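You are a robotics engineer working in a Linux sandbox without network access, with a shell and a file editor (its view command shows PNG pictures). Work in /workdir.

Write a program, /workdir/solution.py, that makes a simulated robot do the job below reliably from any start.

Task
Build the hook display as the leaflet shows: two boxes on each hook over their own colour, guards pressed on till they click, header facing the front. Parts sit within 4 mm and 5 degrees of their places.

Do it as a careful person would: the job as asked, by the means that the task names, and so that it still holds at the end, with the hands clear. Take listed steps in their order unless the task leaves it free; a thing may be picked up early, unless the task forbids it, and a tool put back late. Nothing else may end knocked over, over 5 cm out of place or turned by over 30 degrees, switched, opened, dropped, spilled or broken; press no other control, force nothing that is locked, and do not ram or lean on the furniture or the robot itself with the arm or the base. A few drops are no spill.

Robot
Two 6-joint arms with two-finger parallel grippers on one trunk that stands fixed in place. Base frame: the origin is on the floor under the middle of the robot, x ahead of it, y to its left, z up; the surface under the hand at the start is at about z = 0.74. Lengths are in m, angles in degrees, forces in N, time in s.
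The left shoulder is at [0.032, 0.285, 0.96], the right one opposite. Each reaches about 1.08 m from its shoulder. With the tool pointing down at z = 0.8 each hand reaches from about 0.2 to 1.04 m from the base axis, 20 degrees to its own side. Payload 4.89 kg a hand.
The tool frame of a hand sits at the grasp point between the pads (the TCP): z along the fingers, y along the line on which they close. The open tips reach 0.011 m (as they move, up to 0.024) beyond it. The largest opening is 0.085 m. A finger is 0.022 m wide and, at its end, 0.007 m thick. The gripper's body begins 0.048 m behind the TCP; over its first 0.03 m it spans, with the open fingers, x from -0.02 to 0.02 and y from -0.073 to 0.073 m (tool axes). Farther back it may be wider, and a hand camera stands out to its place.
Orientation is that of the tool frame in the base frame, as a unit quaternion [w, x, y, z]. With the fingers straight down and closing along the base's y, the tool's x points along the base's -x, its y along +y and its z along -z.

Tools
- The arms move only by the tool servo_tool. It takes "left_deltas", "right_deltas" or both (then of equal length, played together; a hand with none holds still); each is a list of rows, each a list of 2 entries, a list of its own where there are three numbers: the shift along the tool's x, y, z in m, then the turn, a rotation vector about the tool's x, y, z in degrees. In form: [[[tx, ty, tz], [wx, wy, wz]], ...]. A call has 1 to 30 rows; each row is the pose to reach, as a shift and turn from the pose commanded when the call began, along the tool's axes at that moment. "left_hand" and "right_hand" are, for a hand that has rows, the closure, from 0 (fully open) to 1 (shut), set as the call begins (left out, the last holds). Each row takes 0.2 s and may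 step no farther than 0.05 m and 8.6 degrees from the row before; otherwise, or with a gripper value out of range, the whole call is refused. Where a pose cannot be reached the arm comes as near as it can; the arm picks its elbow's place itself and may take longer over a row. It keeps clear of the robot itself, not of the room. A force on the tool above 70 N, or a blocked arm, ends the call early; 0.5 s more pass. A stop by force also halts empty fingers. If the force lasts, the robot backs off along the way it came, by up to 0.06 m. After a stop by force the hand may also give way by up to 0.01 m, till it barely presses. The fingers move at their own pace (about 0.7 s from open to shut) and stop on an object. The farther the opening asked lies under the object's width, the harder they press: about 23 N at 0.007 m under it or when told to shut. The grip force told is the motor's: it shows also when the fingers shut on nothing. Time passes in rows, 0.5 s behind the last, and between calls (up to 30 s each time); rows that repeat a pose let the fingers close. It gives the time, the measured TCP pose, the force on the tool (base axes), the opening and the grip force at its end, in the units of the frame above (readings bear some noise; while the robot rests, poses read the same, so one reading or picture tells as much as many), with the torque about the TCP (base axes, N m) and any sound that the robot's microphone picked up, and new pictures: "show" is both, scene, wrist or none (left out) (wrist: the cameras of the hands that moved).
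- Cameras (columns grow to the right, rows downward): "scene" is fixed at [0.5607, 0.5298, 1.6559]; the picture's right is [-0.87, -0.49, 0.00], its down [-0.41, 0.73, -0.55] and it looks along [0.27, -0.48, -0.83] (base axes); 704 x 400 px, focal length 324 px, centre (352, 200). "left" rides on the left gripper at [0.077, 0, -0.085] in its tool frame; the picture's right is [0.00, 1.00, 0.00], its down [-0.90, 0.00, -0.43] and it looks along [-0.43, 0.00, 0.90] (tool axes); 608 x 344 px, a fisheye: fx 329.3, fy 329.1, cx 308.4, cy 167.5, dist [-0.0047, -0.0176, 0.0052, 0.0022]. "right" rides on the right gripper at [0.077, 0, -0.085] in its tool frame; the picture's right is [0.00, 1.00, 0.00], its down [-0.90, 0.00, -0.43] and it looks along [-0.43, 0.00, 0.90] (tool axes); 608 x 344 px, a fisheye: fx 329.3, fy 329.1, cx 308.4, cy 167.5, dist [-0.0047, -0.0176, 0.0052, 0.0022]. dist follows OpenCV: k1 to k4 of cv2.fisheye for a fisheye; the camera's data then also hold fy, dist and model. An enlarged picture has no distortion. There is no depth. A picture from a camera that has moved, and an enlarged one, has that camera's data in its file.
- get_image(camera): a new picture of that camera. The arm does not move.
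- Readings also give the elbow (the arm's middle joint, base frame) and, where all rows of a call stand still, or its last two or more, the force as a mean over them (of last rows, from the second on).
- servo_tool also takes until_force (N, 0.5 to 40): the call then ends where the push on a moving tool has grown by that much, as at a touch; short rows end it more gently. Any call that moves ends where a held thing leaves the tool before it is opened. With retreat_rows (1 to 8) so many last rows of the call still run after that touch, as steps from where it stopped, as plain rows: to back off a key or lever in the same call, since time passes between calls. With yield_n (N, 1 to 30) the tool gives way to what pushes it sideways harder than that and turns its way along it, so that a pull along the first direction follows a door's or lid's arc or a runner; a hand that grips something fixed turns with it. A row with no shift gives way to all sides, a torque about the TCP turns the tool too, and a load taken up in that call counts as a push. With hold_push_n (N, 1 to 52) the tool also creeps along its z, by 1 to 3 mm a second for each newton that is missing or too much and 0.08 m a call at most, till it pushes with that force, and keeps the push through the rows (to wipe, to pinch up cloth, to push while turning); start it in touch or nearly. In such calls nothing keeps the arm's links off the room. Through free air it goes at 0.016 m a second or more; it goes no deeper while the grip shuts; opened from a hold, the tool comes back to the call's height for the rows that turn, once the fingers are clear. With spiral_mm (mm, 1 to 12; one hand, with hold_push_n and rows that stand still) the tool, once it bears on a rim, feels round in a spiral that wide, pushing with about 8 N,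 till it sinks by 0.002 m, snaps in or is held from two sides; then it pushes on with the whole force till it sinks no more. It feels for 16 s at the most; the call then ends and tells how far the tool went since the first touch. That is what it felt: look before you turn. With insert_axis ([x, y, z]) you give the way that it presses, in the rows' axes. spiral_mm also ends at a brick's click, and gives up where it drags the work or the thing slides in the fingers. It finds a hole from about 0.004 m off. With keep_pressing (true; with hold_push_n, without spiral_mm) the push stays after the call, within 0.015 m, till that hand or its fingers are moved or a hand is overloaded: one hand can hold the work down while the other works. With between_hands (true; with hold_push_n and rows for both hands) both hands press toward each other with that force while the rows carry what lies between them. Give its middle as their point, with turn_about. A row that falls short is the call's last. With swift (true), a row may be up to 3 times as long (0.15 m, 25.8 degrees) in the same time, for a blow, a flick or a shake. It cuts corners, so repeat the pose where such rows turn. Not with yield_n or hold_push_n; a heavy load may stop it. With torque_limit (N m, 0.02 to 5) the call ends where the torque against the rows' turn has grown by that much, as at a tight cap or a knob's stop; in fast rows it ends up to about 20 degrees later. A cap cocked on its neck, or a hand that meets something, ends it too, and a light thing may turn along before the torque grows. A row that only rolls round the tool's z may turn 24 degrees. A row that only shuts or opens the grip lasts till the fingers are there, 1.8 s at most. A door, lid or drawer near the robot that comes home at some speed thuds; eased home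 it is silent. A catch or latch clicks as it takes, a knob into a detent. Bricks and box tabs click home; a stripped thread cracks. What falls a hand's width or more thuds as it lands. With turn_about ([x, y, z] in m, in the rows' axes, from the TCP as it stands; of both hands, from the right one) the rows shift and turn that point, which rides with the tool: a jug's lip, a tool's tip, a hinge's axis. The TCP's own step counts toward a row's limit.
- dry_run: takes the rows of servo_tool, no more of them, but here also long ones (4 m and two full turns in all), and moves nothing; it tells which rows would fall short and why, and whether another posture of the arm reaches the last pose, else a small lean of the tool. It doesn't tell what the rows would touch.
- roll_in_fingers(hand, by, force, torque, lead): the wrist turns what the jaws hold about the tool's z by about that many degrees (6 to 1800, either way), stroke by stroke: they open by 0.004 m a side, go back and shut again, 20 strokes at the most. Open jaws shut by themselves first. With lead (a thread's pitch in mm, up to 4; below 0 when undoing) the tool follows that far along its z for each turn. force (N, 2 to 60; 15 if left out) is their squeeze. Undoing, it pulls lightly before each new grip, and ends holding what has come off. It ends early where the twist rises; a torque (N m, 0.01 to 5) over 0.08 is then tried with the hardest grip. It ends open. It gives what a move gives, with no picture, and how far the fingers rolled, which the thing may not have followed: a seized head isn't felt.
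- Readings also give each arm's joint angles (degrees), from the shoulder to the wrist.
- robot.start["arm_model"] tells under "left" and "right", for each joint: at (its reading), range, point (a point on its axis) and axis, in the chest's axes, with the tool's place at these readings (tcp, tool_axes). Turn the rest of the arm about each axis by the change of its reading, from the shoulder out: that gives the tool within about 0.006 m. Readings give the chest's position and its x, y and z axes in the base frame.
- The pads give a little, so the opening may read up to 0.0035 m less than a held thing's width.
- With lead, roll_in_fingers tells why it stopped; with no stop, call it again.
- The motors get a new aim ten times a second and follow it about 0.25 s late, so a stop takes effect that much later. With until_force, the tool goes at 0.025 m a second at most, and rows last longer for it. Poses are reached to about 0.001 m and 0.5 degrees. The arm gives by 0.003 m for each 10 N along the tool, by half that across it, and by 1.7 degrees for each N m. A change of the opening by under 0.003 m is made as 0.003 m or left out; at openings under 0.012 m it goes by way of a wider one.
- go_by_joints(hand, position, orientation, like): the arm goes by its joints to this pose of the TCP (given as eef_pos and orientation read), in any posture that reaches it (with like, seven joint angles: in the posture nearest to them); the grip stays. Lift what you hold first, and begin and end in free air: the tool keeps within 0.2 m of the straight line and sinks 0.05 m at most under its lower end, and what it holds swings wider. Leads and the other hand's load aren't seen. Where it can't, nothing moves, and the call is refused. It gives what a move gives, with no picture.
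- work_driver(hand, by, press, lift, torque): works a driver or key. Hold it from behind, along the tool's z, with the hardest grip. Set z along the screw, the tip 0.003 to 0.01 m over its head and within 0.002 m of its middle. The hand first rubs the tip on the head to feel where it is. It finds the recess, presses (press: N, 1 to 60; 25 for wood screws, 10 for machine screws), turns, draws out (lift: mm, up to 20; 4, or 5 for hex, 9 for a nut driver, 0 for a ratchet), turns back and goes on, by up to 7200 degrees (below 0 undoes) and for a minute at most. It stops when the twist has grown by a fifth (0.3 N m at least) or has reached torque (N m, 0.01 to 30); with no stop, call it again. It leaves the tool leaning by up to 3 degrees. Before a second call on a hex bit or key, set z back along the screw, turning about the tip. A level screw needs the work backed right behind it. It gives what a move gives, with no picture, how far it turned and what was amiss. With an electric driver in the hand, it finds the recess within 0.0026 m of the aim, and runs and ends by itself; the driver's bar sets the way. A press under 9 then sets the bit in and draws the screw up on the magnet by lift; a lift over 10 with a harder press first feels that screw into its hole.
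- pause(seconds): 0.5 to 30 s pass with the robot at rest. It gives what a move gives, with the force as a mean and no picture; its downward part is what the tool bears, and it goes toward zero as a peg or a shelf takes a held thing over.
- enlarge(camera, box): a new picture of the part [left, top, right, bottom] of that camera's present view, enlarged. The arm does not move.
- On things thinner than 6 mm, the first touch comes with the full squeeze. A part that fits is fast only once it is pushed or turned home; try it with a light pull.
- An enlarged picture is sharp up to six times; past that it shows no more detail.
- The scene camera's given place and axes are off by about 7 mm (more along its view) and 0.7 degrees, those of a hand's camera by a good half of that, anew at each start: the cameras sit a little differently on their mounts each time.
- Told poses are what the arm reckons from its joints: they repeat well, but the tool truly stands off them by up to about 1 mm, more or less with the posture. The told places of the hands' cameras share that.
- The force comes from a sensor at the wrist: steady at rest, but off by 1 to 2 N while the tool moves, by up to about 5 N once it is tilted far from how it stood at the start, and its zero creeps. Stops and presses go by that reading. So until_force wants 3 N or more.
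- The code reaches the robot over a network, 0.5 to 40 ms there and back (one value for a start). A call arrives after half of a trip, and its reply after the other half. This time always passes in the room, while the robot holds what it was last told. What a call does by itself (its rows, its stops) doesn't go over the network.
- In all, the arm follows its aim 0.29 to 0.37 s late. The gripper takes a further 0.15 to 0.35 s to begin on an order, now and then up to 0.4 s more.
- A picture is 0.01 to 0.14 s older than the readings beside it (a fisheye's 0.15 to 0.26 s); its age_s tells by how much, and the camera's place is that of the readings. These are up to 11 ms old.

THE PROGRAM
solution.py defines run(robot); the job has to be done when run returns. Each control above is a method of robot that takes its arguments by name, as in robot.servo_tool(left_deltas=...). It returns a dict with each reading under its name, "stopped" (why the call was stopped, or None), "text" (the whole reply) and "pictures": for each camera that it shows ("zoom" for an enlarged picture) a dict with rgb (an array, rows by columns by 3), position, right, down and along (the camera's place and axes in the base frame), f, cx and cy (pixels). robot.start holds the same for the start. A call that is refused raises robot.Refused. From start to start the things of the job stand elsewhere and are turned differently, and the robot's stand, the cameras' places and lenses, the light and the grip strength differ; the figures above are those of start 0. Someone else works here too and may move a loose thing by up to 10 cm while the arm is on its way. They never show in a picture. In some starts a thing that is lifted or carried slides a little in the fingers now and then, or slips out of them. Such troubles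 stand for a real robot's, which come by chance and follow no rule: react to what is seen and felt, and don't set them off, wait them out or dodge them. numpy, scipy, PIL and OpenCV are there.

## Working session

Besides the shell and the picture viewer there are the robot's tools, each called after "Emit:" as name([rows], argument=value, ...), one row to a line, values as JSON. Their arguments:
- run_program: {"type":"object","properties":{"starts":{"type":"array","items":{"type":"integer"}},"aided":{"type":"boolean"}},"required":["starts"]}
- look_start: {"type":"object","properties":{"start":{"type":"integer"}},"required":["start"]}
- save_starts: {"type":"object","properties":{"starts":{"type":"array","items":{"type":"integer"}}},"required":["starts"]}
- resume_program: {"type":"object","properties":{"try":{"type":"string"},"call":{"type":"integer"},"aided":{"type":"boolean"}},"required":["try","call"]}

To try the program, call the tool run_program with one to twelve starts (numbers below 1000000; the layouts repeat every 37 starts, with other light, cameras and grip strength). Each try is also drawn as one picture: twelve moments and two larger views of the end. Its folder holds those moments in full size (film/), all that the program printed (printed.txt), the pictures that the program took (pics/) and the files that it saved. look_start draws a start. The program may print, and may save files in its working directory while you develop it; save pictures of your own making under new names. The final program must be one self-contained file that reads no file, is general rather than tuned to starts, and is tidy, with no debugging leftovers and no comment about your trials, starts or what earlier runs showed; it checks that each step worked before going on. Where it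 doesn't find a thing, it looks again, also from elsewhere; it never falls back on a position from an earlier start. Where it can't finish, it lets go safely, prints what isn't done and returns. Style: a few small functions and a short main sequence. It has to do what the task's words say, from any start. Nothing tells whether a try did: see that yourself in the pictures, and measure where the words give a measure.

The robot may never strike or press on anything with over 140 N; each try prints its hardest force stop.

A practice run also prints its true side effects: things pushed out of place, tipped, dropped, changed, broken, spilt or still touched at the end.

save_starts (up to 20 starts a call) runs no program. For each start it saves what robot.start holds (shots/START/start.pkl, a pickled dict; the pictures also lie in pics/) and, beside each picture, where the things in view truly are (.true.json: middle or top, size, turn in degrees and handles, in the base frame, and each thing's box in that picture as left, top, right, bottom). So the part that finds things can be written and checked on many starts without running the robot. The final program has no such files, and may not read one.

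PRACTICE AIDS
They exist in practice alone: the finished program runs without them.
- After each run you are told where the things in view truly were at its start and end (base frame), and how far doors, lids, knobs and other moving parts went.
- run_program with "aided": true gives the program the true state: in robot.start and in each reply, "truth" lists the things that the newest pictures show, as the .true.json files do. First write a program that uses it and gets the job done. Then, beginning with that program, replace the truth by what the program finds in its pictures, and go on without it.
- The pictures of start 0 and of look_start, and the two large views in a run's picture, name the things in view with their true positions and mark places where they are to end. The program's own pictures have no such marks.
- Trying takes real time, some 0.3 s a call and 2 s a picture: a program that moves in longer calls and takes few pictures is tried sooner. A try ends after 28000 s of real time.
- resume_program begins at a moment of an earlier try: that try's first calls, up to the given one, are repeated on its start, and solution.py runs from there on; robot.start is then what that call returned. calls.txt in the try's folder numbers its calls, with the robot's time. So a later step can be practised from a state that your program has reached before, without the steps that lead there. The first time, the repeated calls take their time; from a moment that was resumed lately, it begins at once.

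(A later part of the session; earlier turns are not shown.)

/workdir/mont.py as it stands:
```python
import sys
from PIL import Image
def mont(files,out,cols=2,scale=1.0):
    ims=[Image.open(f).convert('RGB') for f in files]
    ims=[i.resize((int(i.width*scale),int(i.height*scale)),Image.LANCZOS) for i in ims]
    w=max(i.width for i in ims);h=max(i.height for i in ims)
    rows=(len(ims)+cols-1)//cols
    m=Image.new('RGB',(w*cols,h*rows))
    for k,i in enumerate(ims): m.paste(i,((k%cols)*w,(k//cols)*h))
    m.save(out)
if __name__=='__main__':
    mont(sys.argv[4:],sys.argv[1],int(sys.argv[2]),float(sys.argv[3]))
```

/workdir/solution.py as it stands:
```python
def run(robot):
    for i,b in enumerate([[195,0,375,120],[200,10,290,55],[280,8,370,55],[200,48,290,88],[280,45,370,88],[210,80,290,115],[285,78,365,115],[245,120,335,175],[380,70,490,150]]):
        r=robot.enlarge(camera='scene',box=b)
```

View /workdir/v/a.png

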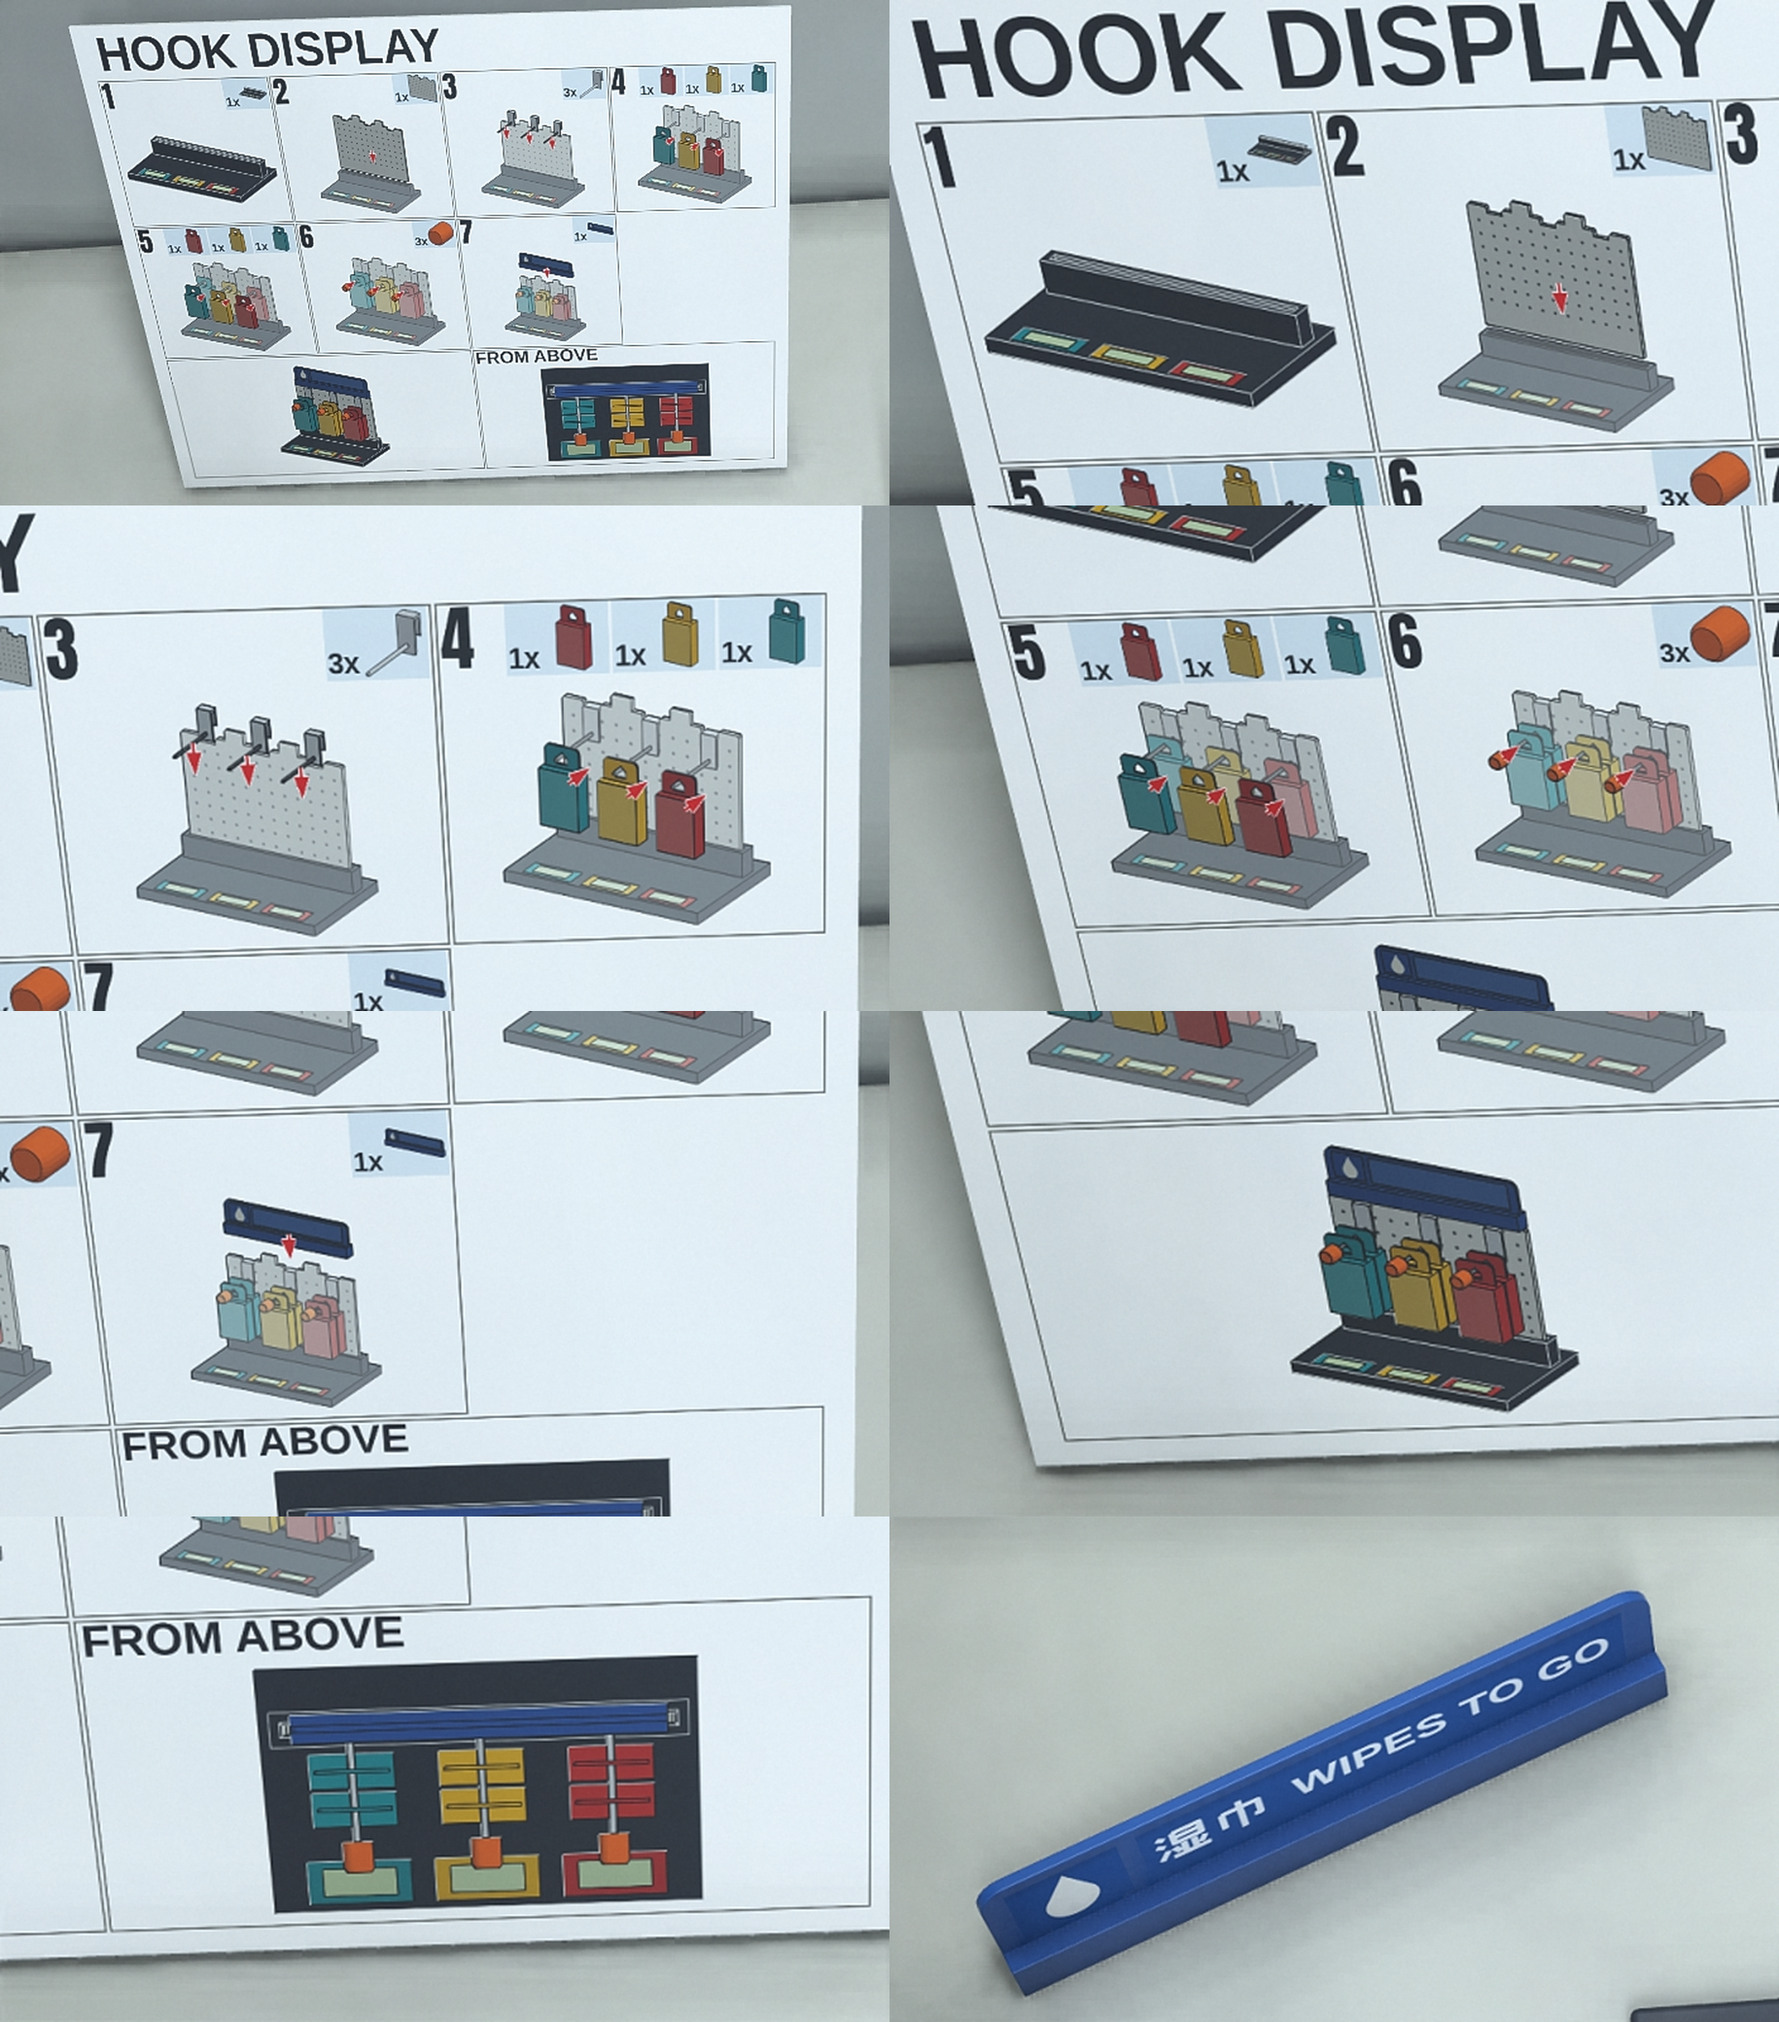

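```bash
cd /workdir; python3 - <<'EOF'
import pickle, numpy as np
from scipy.spatial.transform import Rotation as Ro
np.set_printoptions(precision=4,suppress=True)
for s in (0,9,16):
  st=pickle.load(open(f'shots/{s}/start.pkl','rb'))
  for h in ('left','right'):
    m=st['arm_model'][h]
    # take to zero
    P=[np.array(p) for p in m['point']];A=[np.array(a) for a in m['axis']];tcp=np.array(m['tcp']);T=np.array(m['tool_axes'])
    for i in range(7):
        if i==2: continue
        R=Ro.from_rotvec(A[i]/np.linalg.norm(A[i])*np.radians(-m['at'][i])).as_matrix()
        for j in range(i+1,7):
            P[j]=P[i]+R@(P[j]-P[i]);A[j]=R@A[j]
        tcp=P[i]+R@(tcp-P[i]);T=T@R.T
    if s==0:
        for p,a,r in zip(P,A,m['range']): print(p,a,r)
    print(s,h,m['at'],tcp,T.ravel())
  for c in ('left','right'):
    p=st['pictures'][c]; print({k:v for k,v in p.items() if k!='rgb'})
EOF
python3 mont.py v/a.png 3 1 $(for i in 1 3 4 6 9 11 14 15 16; do echo shots/$i/pics/000_left.png; done)
```

```text
[0.06 0.42 0.  ] [ 0.  0. -1.] [-170.0, 170.0]
[0.06  0.282 0.   ] [0. 1. 0.] [-95.0, 112.0]
[0.06  0.282 0.   ] [0. 0. 0.] [0.0, 0.0]
[0.06  0.413 0.425] [ 0.  1. -0.] [2.0, 164.0]
[0.0601 0.413  0.817 ] [-0. -1.  0.] [-66.0, 273.0]
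[0.06  0.286 0.817] [ 1.     -0.     -0.0002] [-170.0, 170.0]
[0.1601 0.186  0.817 ] [-0.      1.      0.0001] [-175.0, 175.0]
0 left [11.6, 2.78, 0.0, 98.12, 100.91, 89.99, 11.59] [0.1601 0.044  0.8171] [-1.     -0.      0.0001 -0.0001  0.0001 -1.      0.     -1.     -0.0001]
[ 0.06 -0.42  0.  ] [0. 0. 1.] [-170.0, 170.0]
[ 0.06  -0.282  0.   ] [-0.0001  1.      0.    ] [-95.0, 112.0]
[ 0.06  -0.282  0.   ] [0. 0. 0.] [0.0, 0.0]
[ 0.06  -0.413  0.425] [-0.0001  1.      0.    ] [2.0, 164.0]
[ 0.06  -0.413  0.817] [ 0.0001 -1.     -0.    ] [-66.0, 273.0]
[ 0.06   -0.2861  0.817 ] [-1.     -0.0001 -0.0001] [-170.0, 170.0]
[ 0.16   -0.1861  0.817 ] [-0.0002  1.      0.0001] [-175.0, 175.0]
0 right [8.43, 19.83, 0.0, 81.11, 100.96, 89.99, 8.45] [ 0.16   -0.044   0.8171] [-1.     -0.0002 -0.0001 -0.0001 -0.0001  1.     -0.0002  1.      0.0001]
{'position': array([0.4519, 0.1871, 1.1529]), 'right': array([-0.0004,  1.    , -0.0011]), 'down': array([0.903 , 0.0009, 0.4297]), 'along': array([ 0.4297, -0.0008, -0.903 ]), 'f': 329.3, 'cx': 308.4, 'cy': 167.5, 'fy': 329.1, 'dist': array([-0.0047, -0.0176,  0.0052,  0.0022]), 'model': 'fisheye', 'age_s': 0.177}
{'position': array([ 0.5854, -0.1957,  1.1295]), 'right': array([-0.0008,  1.    , -0.0003]), 'down': array([0.9029, 0.0009, 0.4298]), 'along': array([ 0.4298,  0.0001, -0.9029]), 'f': 329.3, 'cx': 308.4, 'cy': 167.5, 'fy': 329.1, 'dist': array([-0.0047, -0.0176,  0.0052,  0.0022]), 'model': 'fisheye', 'age_s': 0.224}
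9 left [-0.42, 8.41, 0.0, 101.29, 109.81, 90.02, -0.41] [0.1599 0.0439 0.817 ] [-1.     -0.0001  0.0001 -0.0001 -0.0001 -1.      0.0001 -1.      0.0001]
9 right [-50.58, -15.26, 0.0, 122.6, 107.41, 90.0, -50.55] [ 0.1599 -0.0439  0.817 ] [-1. -0. -0. -0.  0.  1. -0.  1. -0.]
{'position': array([0.516 , 0.2902, 1.0907]), 'right': array([0.0018, 1.    , 0.0015]), 'down': array([ 0.9015, -0.0023,  0.4327]), 'along': array([ 0.4327,  0.0006, -0.9015]), 'f': 329.3, 'cx': 308.4, 'cy': 167.5, 'fy': 329.1, 'dist': array([-0.0047, -0.0176,  0.0052,  0.0022]), 'model': 'fisheye', 'age_s': 0.211}
{'position': array([ 0.3166, -0.6156,  1.0975]), 'right': array([0.0023, 1.    , 0.    ]), 'down': array([ 0.902 , -0.0021,  0.4318]), 'along': array([ 0.4318, -0.001 , -0.902 ]), 'f': 329.3, 'cx': 308.4, 'cy': 167.5, 'fy': 329.1, 'dist': array([-0.0047, -0.0176,  0.0052,  0.0022]), 'model': 'fisheye', 'age_s': 0.258}
16 left [-48.51, -15.56, 0.0, 125.29, 109.75, 90.0, -48.48] [0.1599 0.044  0.817 ] [-1.      0.0001  0.0001 -0.0001  0.     -1.     -0.0001 -1.     -0.    ]
16 right [-7.85, 11.62, 0.0, 83.8, 95.49, 90.15, -7.87] [ 0.1601 -0.044   0.817 ] [-1.     -0.      0.      0.     -0.0001  1.     -0.      1.      0.0001]
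{'position': array([0.3189, 0.5975, 1.0795]), 'right': array([-0.0006,  1.    ,  0.001 ]), 'down': array([0.9023, 0.0001, 0.4312]), 'along': array([ 0.4312,  0.0011, -0.9023]), 'f': 329.3, 'cx': 308.4, 'cy': 167.5, 'fy': 329.1, 'dist': array([-0.0047, -0.0176,  0.0052,  0.0022]), 'model': 'fisheye', 'age_s': 0.2}
{'position': array([ 0.5723, -0.3671,  1.1835]), 'right': array([-0.0004,  1.    , -0.0019]), 'down': array([0.902 , 0.0012, 0.4318]), 'along': array([ 0.4318, -0.0016, -0.902 ]), 'f': 329.3, 'cx': 308.4, 'cy': 167.5, 'fy': 329.1, 'dist': array([-0.0047, -0.0176,  0.0052,  0.0022]), 'model': 'fisheye', 'age_s': 0.247}
```

View /workdir/v/a.png

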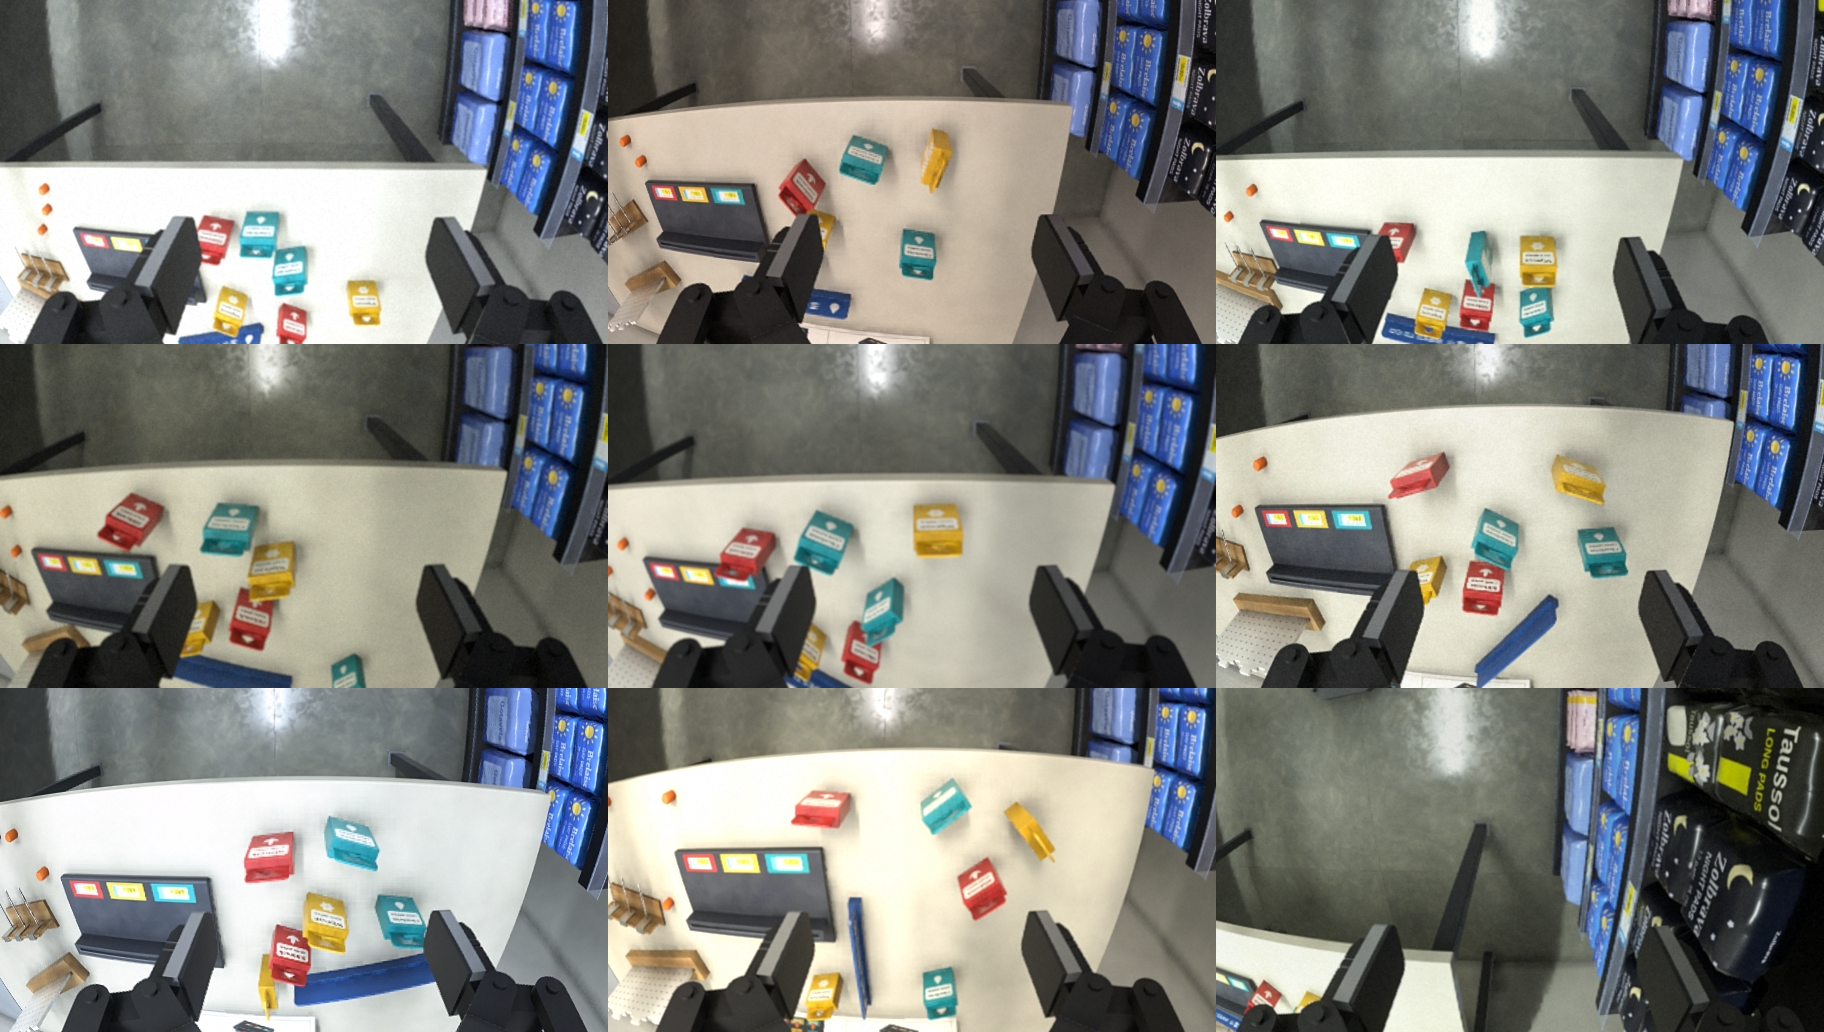

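```bash
cd /workdir; cat > lib0.py <<'EOF'
import pickle
import numpy as np
import cv2
from scipy.spatial.transform import Rotation as Rot
np.set_printoptions(precision=4, suppress=True, linewidth=160)
X, Y, Z = np.eye(3)
DOWN = np.diag([-1.0, 1.0, -1.0])
SIDE = {'left': 1, 'right': -1}

def rot(axis, deg):
    return Rot.from_rotvec(np.asarray(axis, float) * np.radians(deg)).as_matrix()

def tool(yaw=0, lean=0, side=0, roll=0):
    return rot(Z, yaw) @ rot(X, side) @ rot(Y, -lean) @ DOWN @ rot(Z, roll)

def ik(hand, p, R):
    s = SIDE[hand]
    w = np.asarray(p) - 0.242 * R[:, 2] - [0.06, 0.42 * s, 0.96]
    d = np.hypot(w[0], w[1])
    if d < 0.2: return None, -1
    psi = np.arctan2(w[1], w[0]) + s * np.arcsin(0.134 / d)
    A = rot(Z, np.degrees(psi))
    w, Ra = A.T @ w, A.T @ R
    z = Ra[:, 2]
    q6 = np.arccos(-s * z[1]); phi = np.arctan2(-z[0], -z[2])
    u, v = w[0] - 0.1 * np.cos(phi), w[2] + 0.1 * np.sin(phi)
    r = np.hypot(u, v)
    c = np.clip((r * r - 0.425 ** 2 - 0.392 ** 2) / (2 * 0.425 * 0.392), -1, 1)
    q4 = np.arccos(c)
    q2 = np.arctan2(u, v) - np.arctan2(0.392 * np.sin(q4), 0.425 + 0.392 * c)
    x = (rot(Y, np.degrees(phi)) @ rot(s * X, np.degrees(q6))).T @ Ra[:, 0]
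    q7 = np.arctan2(x[2], -x[0])
    return np.degrees([-s * psi, q2, 0, q4, q2 + q4 - phi, q6, q7]), 0.817 - r

class Arm:
    def __init__(self, robot, name):
        self.robot, self.name = robot, name
        self.note(robot.start)
    def note(self, r):
        n = self.name
        self.r = r
        self.p = np.array(r[n + '_eef_pos'], float)
        self.R = Rot.from_quat(r[n + '_orientation'], scalar_first=True).as_matrix()
        self.f = np.array(r[n + '_ft_force'], float)
        self.t = np.array(r[n + '_wrist_torque'], float)
        self.gap = r[n + '_finger_gap']
        return r
    def row(self, p, R):
        return [(self.R.T @ (p - self.p)).tolist(), Rot.from_matrix(self.R.T @ R).as_rotvec(degrees=True).tolist()]
    def servo(self, poses, grip=None, **kw):
        kw[self.name + '_deltas'] = [self.row(*q) for q in poses]
        if grip is not None: kw[self.name + '_hand'] = float(np.clip(1 - grip / 0.085, 0, 1))
        return self.note(self.robot.servo_tool(**kw))
    def move(self, p=None, R=None, step=0.04, grip=None, hold=1, **kw):
        p = self.p if p is None else np.asarray(p, float); R = self.R if R is None else R
        while True:
            rv = Rot.from_matrix(self.R.T @ R).as_rotvec(degrees=True)
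            n = max(1, int(np.ceil(max(np.linalg.norm(p - self.p) / step, np.linalg.norm(rv) / 7))))
            poses = [(self.p + (p - self.p) * k / n, self.R @ Rot.from_rotvec(rv * k / n, degrees=True).as_matrix()) for k in range(1, n + 1)]
            poses += [poses[-1]] * hold
            r = self.servo(poses[:30], grip, **kw)
            if len(poses) <= 30 or r['stopped']: break
        if r['stopped']: print('STOP', r['stopped'])
        return r
    def grip(self, g):
        return self.servo([(self.p, self.R)], g)
    def look(self, target, dist, R):
        along = R @ np.array([-0.43, 0, 0.903])
        return self.move(np.asarray(target) - dist * along - R @ np.array([0.077, 0, -0.085]), R)
    def pic(self, box=None):
        if box is None: return self.robot.get_image(camera=self.name)['pictures'][self.name]
        return self.robot.enlarge(camera=self.name, box=box)['pictures']['zoom']
    def say(self, s=''):
        print(s, self.name, 'p', self.p, 'f', self.f, 't', self.t, 'gap', self.gap, 'gf', self.r[self.name + '_grasp_force'], 'q', self.r[self.name + '_joint angles'])
EOF
cat > exp.py <<'EOF'
def run(robot):
    L, R = Arm(robot, 'left'), Arm(robot, 'right')
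    for a in (L, R): print(a.r[a.name + '_joint angles'], ik(a.name, a.p, a.R))
    # start 5
    R.move([0.6, -0.3, 1.1], tool(0, 45))
    R.look([0.994, -0.21, 0.84], 0.33, tool(-11, 50)); R.say(); print(ik('right', R.p, R.R)); print(R.r['text'])
    R.pic(); R.pic([150, 20, 470, 340])
    R.look([0.994, -0.21, 0.915], 0.2, tool(-11, 60)); R.say()
    R.pic(); R.pic([108, 60, 308, 260]); R.pic([308, 60, 508, 260])
    R.move(R.p + [-0.05, 0, 0.05])
    R.look([0.815, -0.294, 0.78], 0.2, tool(0, 30)); R.say()
    R.pic(); R.pic([208, 60, 408, 260])
    R.look([0.815, -0.294, 0.78], 0.2, tool(0, -25)); R.say()
    R.pic(); R.pic([208, 60, 408, 260])
    R.look([0.81, -0.344, 0.78], 0.18, tool(80, 35)); R.say()
    R.pic(); R.pic([208, 60, 408, 260])
    R.move(R.p + [0, 0, 0.1])
    R.look([0.84, -0.12, 0.786], 0.18, tool(0, -20)); R.say()
    R.pic(); R.pic([158, 60, 358, 260])
    R.move([0.6, -0.3, 1.1], tool(0, 0))
    L.look([0.691, 0.261, 0.80], 0.2, tool(0, 45)); L.say()
    L.pic(); L.pic([208, 60, 408, 260])
    L.move(L.p + [0, 0, 0.1])
    L.look([0.691, 0.261, 0.81], 0.18, tool(-80, 30)); L.say()
    L.pic(); L.pic([208, 60, 408, 260])
    L.move([0.6, 0.3, 1.1], tool(0, 0))
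    L.grip(0.05); L.say(); L.pic()
    L.grip(0.02); L.say(); L.pic()
    L.grip(0.0); L.say(); L.pic()
EOF
cat lib0.py exp.py > solution.py
```

```text
(no output)
```

Emit:
run_program(starts=[5], aided=true)

```text
start 5: the program ran to its end; ended at 41 s after 37 calls; force stops 0; side effects: none; picture: runs/004_start5/film.png
truly, at the start (base frame, m): peg panel middle [0.994, -0.21, 0.835], turned -101.0 degrees; header sign middle [0.922, 0.211, 0.768], turned -58.0 degrees; display hook middle [0.8, -0.244, 0.779], turned -90.0 degrees; lens wipes box middle [0.691, 0.261, 0.787], turned -87.0 degrees; lens wipes box middle [0.777, 0.339, 0.787], turned -155.0 degrees; display hook middle [0.8, -0.294, 0.779], turned -90.0 degrees; shoe wipes box middle [0.746, 0.217, 0.787], turned -56.0 degrees; shoe wipes box middle [0.775, 0.123, 0.787], turned -91.0 degrees; display hook middle [0.8, -0.344, 0.779], turned -90.0 degrees; stain wipes box middle [0.707, 0.143, 0.787], turned 177.0 degrees; stain wipes box middle [0.822, 0.259, 0.787], turned -70.0 degrees; tip guard middle [0.683, -0.222, 0.75], turned 144.0 degrees; tip guard middle [0.721, -0.27, 0.75], turned -96.0 degrees; tip guard middle [0.784, -0.431, 0.75], turned -86.0 degrees; hook rest middle [0.828, -0.294, 0.768], turned -90.0 degrees; display foot middle [0.795, -0.05, 0.763], turned -90.0 degrees
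truly, at the end (base frame, m): peg panel middle [0.994, -0.21, 0.835], turned -101.0 degrees; header sign middle [0.922, 0.211, 0.768], turned -58.0 degrees; display hook middle [0.8, -0.244, 0.779], turned -90.0 degrees; lens wipes box middle [0.691, 0.261, 0.787], turned -87.0 degrees; lens wipes box middle [0.777, 0.339, 0.787], turned -155.0 degrees; display hook middle [0.8, -0.294, 0.779], turned -90.0 degrees; shoe wipes box middle [0.746, 0.217, 0.787], turned -56.0 degrees; shoe wipes box middle [0.775, 0.123, 0.787], turned -91.0 degrees; display hook middle [0.8, -0.344, 0.779], turned -90.0 degrees; stain wipes box middle [0.707, 0.143, 0.787], turned 177.0 degrees; stain wipes box middle [0.822, 0.259, 0.787], turned -70.0 degrees; tip guard middle [0.683, -0.222, 0.75], turned 144.0 degrees; tip guard middle [0.721, -0.27, 0.75], turned -96.0 degrees; tip guard middle [0.784, -0.431, 0.75], turned -86.0 degrees; hook rest middle [0.828, -0.294, 0.768], turned -90.0 degrees
.8752, 11.3503,  0.    , 87.852 , 99.0877, 89.9982,  0.8752]), np.float64(0.2281216556143627))
 right p [ 0.793  -0.1704  0.9267] f [-0.1  2.7 -2.3] t [-0.28 -0.26 -0.32] gap 0.0853 gf 0.0 q [14.8, 38.7, 0.0, 97.4, 183.1, 109.4, 17.3]
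(array([ 14.8585,  38.7112,   0.    ,  97.4373, 183.2006, 109.4825,  17.3285]), np.float64(0.2774084539338584))
clock: 4.8
left_eef_pos: [0.6639, 0.2961, 1.0904]
left_orientation: [0.0, 0.0, 1.0, 0.0]
left_ft_force: [0.9, 0.2, 0.3]
left_wrist_torque: [-0.03, 0.14, 0.01]
left_finger_gap: 0.0853
left_grasp_force: 0.1
left_joint angles: [-1.0, 15.2, 0.0, 80.3, 95.5, 90.0, -1.0]
left_elbow: [0.171, 0.4151, 1.3699]
right_eef_pos: [0.793, -0.1704, 0.9267]
right_orientation: [0.421, 0.087, 0.902, -0.04]
right_ft_force: [-0.1, 2.7, -2.3]
right_wrist_torque: [-0.28, -0.26, -0.32]
right_finger_gap: 0.0853
right_grasp_force: 0.0
right_joint angles: [14.8, 38.7, 0.0, 97.4, 183.1, 109.4, 17.3]
right_elbow: [0.3149, -0.345, 1.2919]
right joints allow a turn about the tool's z of: [150.0, -190.0]
chest position: [0.0001, 0.0002, 0.9601]
chest axes: [[1.0, 0.0001, 0.0], [-0.0001, 1.0, 0.0], [0.0, 0.0, 1.0]]
 right p [ 0.9081 -0.1939  0.9551] f [-1.3  2.9 -2.9] t [-0.25 -0.43 -0.37] gap 0.0853 gf 0.0 q [11.4, 49.4, 0.0, 79.1, 186.3, 109.2, 12.0]
 right p [ 0.7596 -0.2949  0.8585] f [-0.7  2.4 -1.2] t [-0.29 -0.15 -0.2 ] gap 0.0853 gf 0.0 q [-0.8, 33.4, 0.0, 105.8, 169.2, 89.7, -0.7]
 right p [ 0.8472 -0.2932  0.8708] f [-1.8 -0.9  1.3] t [ 0.11 -0.32 -0.04] gap 0.0853 gf 0.0 q [-0.5, 74.4, 0.0, 7.0, 56.6, 90.1, -0.6]
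 right p [ 0.8022 -0.3885  0.843 ] f [-2.4  0.4 -0.5] t [ 0.01 -0.28 -0.18] gap 0.0853 gf 0.1 q [-19.0, 42.8, 0.0, 81.3, 117.9, 55.5, -100.8]
 right p [ 0.8581 -0.1445  0.8665] f [-1.1 -0.8  1. ] t [ 0.1  -0.2  -0.04] gap 0.0853 gf 0.1 q [8.9, 76.2, 0.0, 4.2, 64.9, 86.3, 1.1]
 left p [0.6166 0.2608 0.8614] f [ 2.   1.  -0.4] t [-0.16  0.18 -0.09] gap 0.0853 gf 0.1 q [3.7, 28.2, 0.0, 133.4, 206.5, 92.6, 2.7]
 left p [0.6842 0.2993 0.8774] f [0.4 0.1 0.3] t [-0.03  0.02  0.02] gap 0.0853 gf 0.0 q [-12.7, 26.2, 0.0, 103.9, 128.7, 60.0, -93.3]
 left p [0.6006 0.2999 1.1   ] f [ 0.8  0.2 -0.6] t [-0.04  0.11  0.  ] gap 0.0505 gf 0.0 q [-1.5, 6.4, 0.0, 89.5, 95.9, 89.9, -1.2]
 left p [0.6006 0.2999 1.1   ] f [ 0.7  0.3 -0.4] t [-0.05  0.11  0.01] gap 0.0203 gf 0.1 q [-1.5, 6.4, 0.0, 89.5, 95.9, 89.9, -1.2]
 left p [0.6006 0.2999 1.1   ] f [ 0.8  0.3 -0.5] t [-0.05  0.12  0.01] gap 0.0 gf 31.1 q [-1.5, 6.4, 0.0, 89.5, 95.9, 89.9, -1.2]
```

```bash
cd /workdir; ls runs/004_start5/pics | grep png | tr '\n' ' '; cat runs/004_start5/calls.txt | head -12; P=runs/004_start5/pics; python3 mont.py v/a.png 3 1 $(ls $P/*zoom.png | head -9)
```

```text
000_left.png 000_right.png 000_scene.png 003_right.png 004_zoom.png 007_right.png 008_zoom.png 009_zoom.png 012_right.png 013_zoom.png 016_right.png 017_zoom.png 019_right.png 020_zoom.png 024_right.png 025_zoom.png 029_left.png 030_zoom.png 034_left.png 035_zoom.png 038_left.png 041_left.png 043_left.png 1 2.3 s servo_tool
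2 4.8 s servo_tool
3 4.9 s get_image
4 4.9 s enlarge
5 6.6 s servo_tool
6 6.6 s get_image
7 6.6 s enlarge
8 6.7 s enlarge
9 7.9 s servo_tool
10 10.0 s servo_tool
11 10.0 s get_image
12 10.0 s enlarge
```

View /workdir/v/a.png

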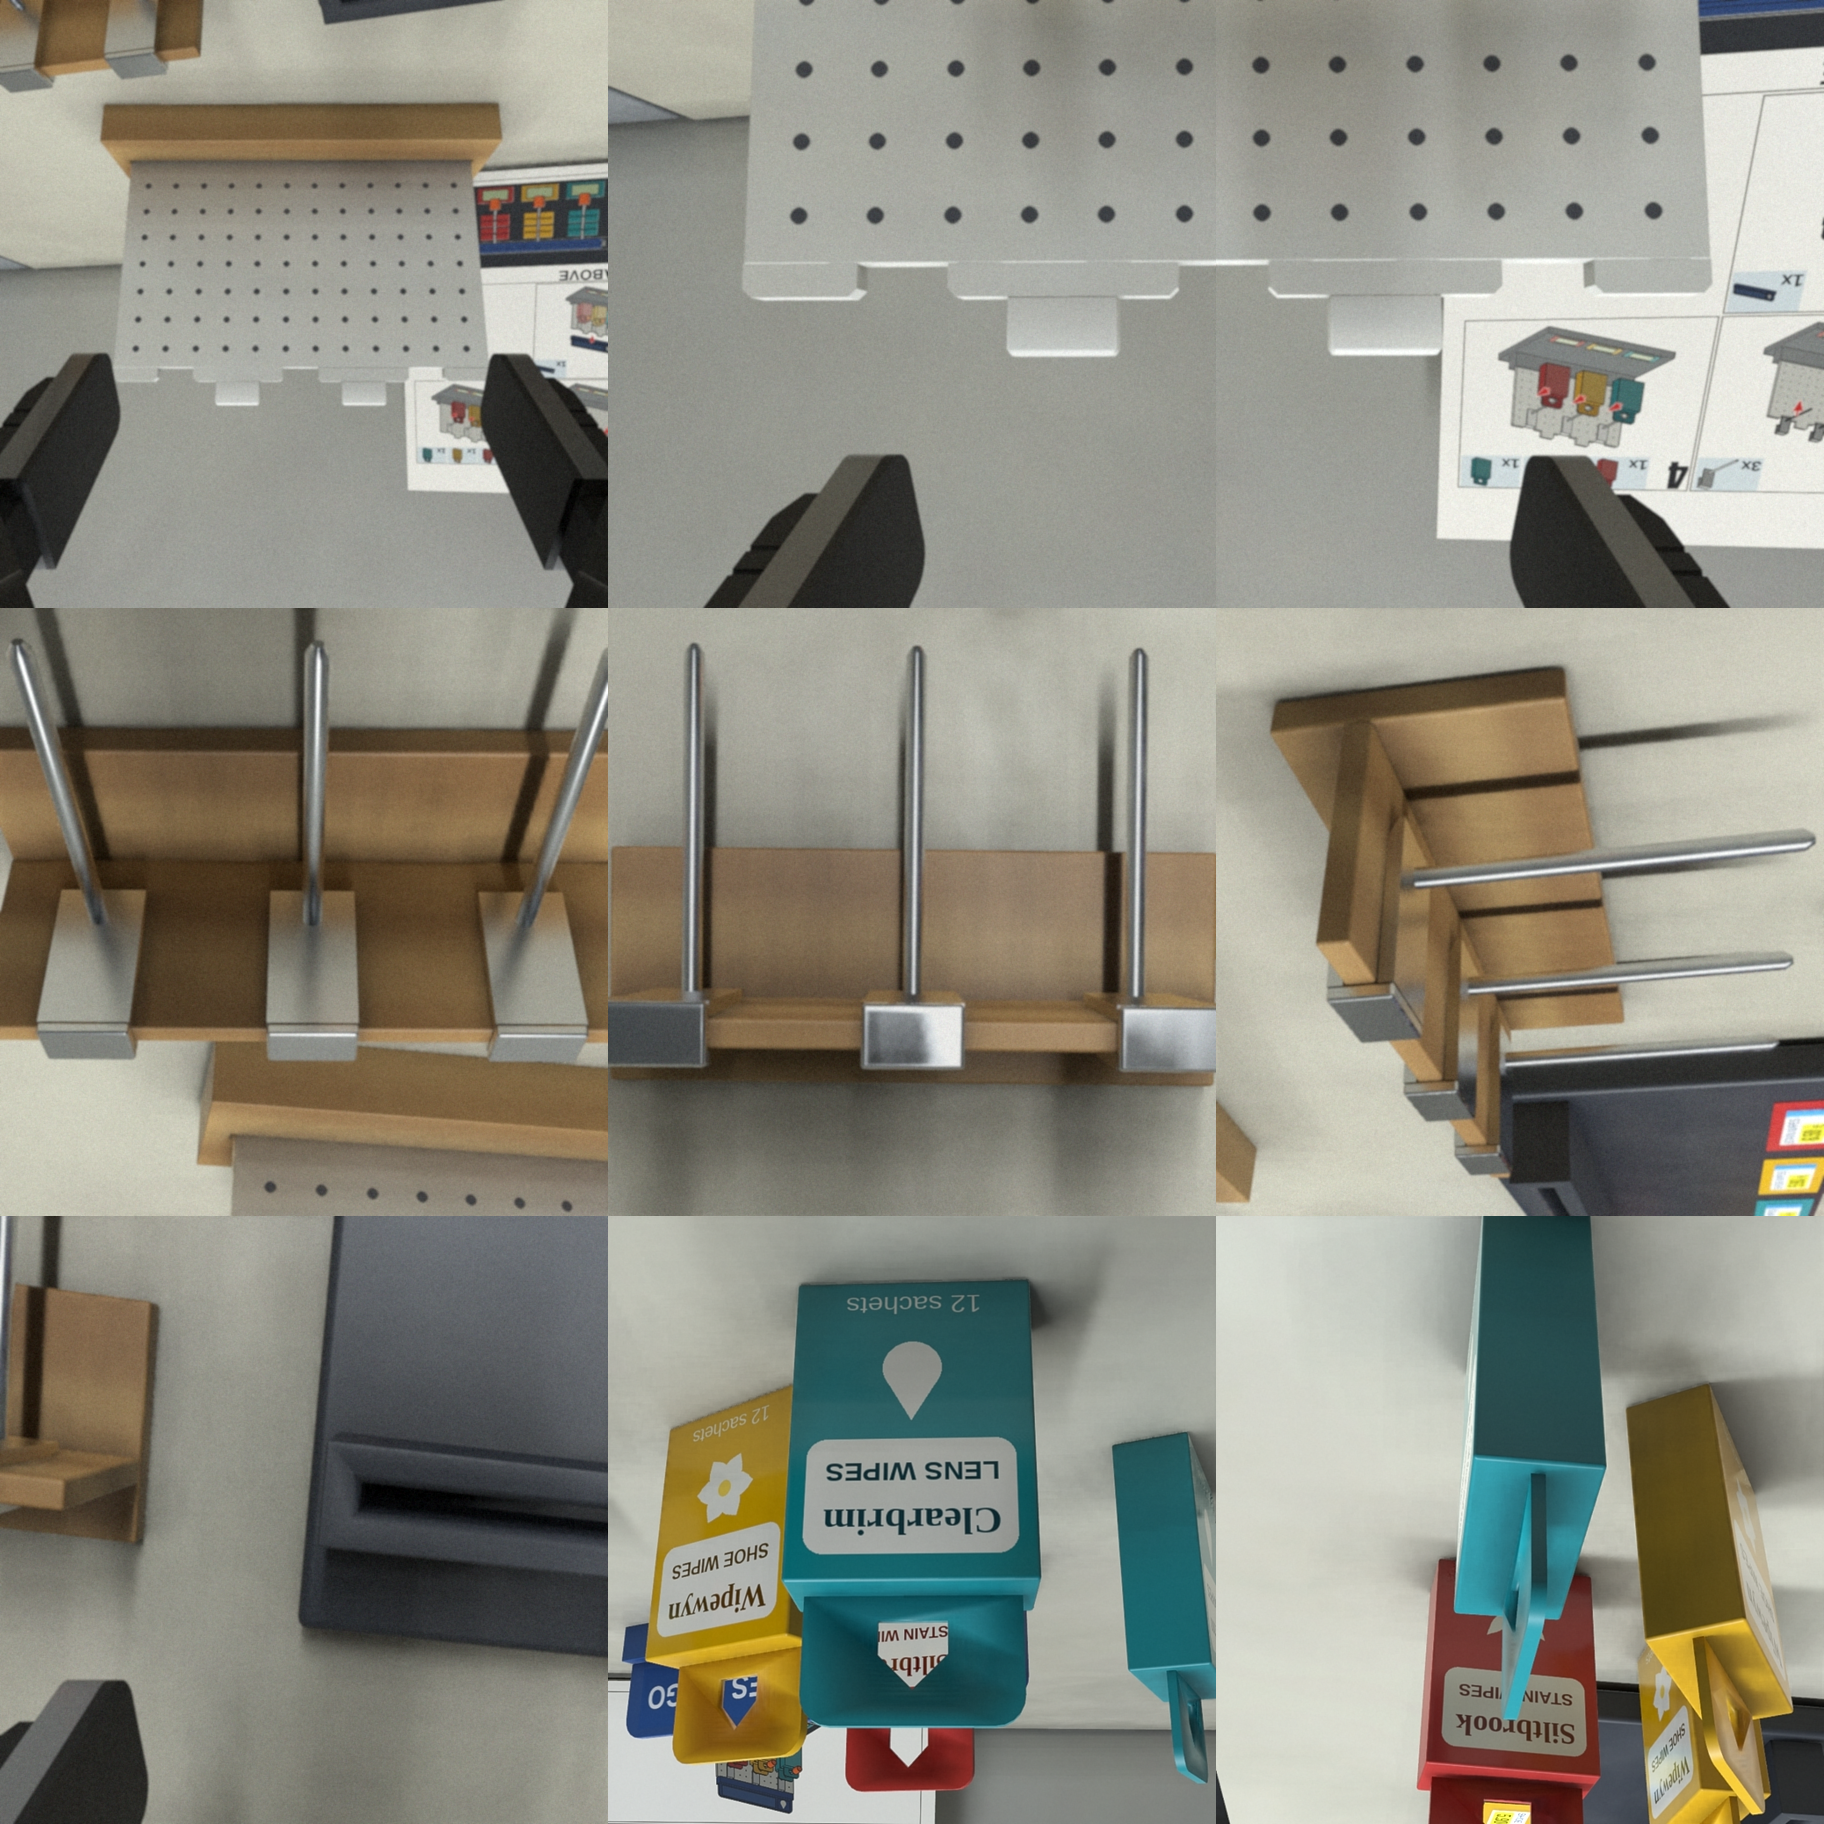

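```bash
cd /workdir; cat > meas.py <<'EOF'
import json, numpy as np, cv2
from lib0 import *
def load(f):
    d=json.load(open(f+'.json')); d={k:(np.array(v) if isinstance(v,list) else v) for k,v in d.items()}
    d['rgb']=cv2.imread(f+'.png')[:,:,::-1].copy(); return d
def proj(c,P):
    A=np.array([c['right'],c['down'],c['along']]); q=(P-c['position'])@A.T
    x,y,z=q[...,0],q[...,1],q[...,2]
    if c.get('model')=='fisheye':
        r=np.hypot(x,y)+1e-12; t=np.arctan2(r,z); k=c['dist']; td=t*(1+k[0]*t**2+k[1]*t**4+k[2]*t**6+k[3]*t**8)
        return np.stack([c['cx']+c['f']*td*x/r,c['cy']+c['fy']*td*y/r],-1)
    return np.stack([c['cx']+c['f']*x/z,c['cy']+c['f']*y/z],-1)
def rect(c,o,u,v,ur,vr,s=6,grid=10):
    us=np.arange(ur[0],ur[1],1/s); vs=np.arange(vr[1],vr[0],-1/s)
    P=np.asarray(o)+us[None,:,None]*1e-3*np.asarray(u)+vs[:,None,None]*1e-3*np.asarray(v)
    m=proj(c,P).astype(np.float32)-0.5
    im=cv2.remap(c['rgb'],m[...,0],m[...,1],cv2.INTER_CUBIC)
    if grid:
        o2=im.copy()
        for a in range(int(np.ceil(ur[0]/grid))*grid,ur[1],grid):
            x=int(round((a-ur[0])*s)); cv2.line(o2,(x,0),(x,9999),(255,0,255),1); cv2.putText(im,str(a),(x+2,12),0,0.4,(255,0,0),1);cv2.putText(o2,str(a),(x+2,12),0,0.4,(255,0,0),1)
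        for a in range(int(np.ceil(vr[0]/grid))*grid,vr[1],grid):
            y=int(round((vr[1]-a)*s)); cv2.line(o2,(0,y),(9999,y),(255,0,255),1); cv2.putText(im,str(a),(2,y-2),0,0.4,(255,0,0),1);cv2.putText(o2,str(a),(2,y-2),0,0.4,(255,0,0),1)
        im=cv2.addWeighted(im,0.65,o2,0.35,0)
    return im
def save(f,im): cv2.imwrite(f,np.ascontiguousarray(im[:,:,::-1]))
EOF
python3 - <<'EOF'
from meas import *
from scipy.optimize import least_squares
P='runs/004_start5/pics/'
cs=[load(P+n) for n in ('004_zoom','008_zoom','009_zoom')]
def dots(c):
    g=cv2.GaussianBlur(c['rgb'].mean(2).astype(np.float32),(0,0),0.8)
    bg=cv2.morphologyEx(g,cv2.MORPH_CLOSE,np.ones((31,31)))
    d=1-g/bg
    n,lab,st,ce=cv2.connectedComponentsWithStats((d>0.35).astype(np.uint8))
    return np.array([ce[i]+0.5 for i in range(1,n) if 10<st[i,4]<400 and 0.6<st[i,2]/st[i,3]<1.6 and st[i,4]>0.6*st[i,2]*st[i,3]])
R=rot(Z,-11); o=np.array([0.994,-0.21,0.746])-0.003*R[:,0]; u=-R[:,1]
for c in cs:
    d=dots(c); A=np.array([c['right'],c['down'],c['along']])
    r=np.c_[(d-[c['cx'],c['cy']])/c['f'],np.ones(len(d))]@A
    t=((o-c['position'])@R[:,0])/(r@R[:,0]); Q=c['position']+r*t[:,None]-o
    q=np.c_[Q@u,Q[:,2]]*1000
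    q=q[(abs(q[:,0])<112)&(q[:,1]>15)&(q[:,1]<155)]
    print(len(q)); print(np.round(q[np.lexsort((q[:,0],np.round(q[:,1]/9)))],1).tolist()[-26:])
a=rect(cs[1],o,u,Z,(-120,120),(120,190),7); b=rect(cs[2],o,u,Z,(-120,120),(120,190),7)
im=np.where((a.astype(int).sum(2)>200)[...,None],a,b)
save('v/a.png',np.vstack([a,b,rect(cs[0],o,u,Z,(-140,140),(-20,60),6)]))
EOF
```

```text
74
[[83.0, 105.7], [101.4, 105.6], [-103.0, 123.7], [-84.1, 123.7], [-65.4, 123.7], [-46.9, 123.7], [-28.3, 123.7], [-9.6, 123.6], [8.7, 123.6], [27.5, 123.6], [46.1, 123.6], [64.3, 123.6], [83.1, 123.6], [101.4, 123.7], [-102.8, 141.8], [-84.0, 141.9], [-65.5, 141.9], [-46.9, 141.9], [-28.1, 141.8], [-9.6, 141.8], [8.9, 141.8], [27.6, 141.7], [46.0, 141.8], [64.4, 141.9], [83.1, 141.8], [101.5, 141.9]]
18
[[8.8, 106.0], [27.6, 106.1], [46.2, 106.1], [64.7, 106.1], [83.5, 106.2], [101.9, 106.3], [8.8, 124.1], [27.6, 124.2], [46.2, 124.2], [64.7, 124.3], [83.4, 124.3], [101.9, 124.3], [8.8, 142.6], [27.6, 142.5], [46.2, 142.6], [64.7, 142.6], [83.4, 142.6], [101.9, 142.6]]
18
[[-104.0, 105.5], [-85.0, 105.6], [-66.2, 105.6], [-47.5, 105.7], [-28.6, 105.7], [-9.9, 105.7], [-103.9, 123.8], [-84.9, 123.8], [-66.2, 123.8], [-47.4, 123.9], [-28.5, 123.9], [-9.9, 123.9], [-103.8, 142.3], [-84.8, 142.3], [-66.1, 142.3], [-47.4, 142.3], [-28.5, 142.3], [-9.8, 142.3]]
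```

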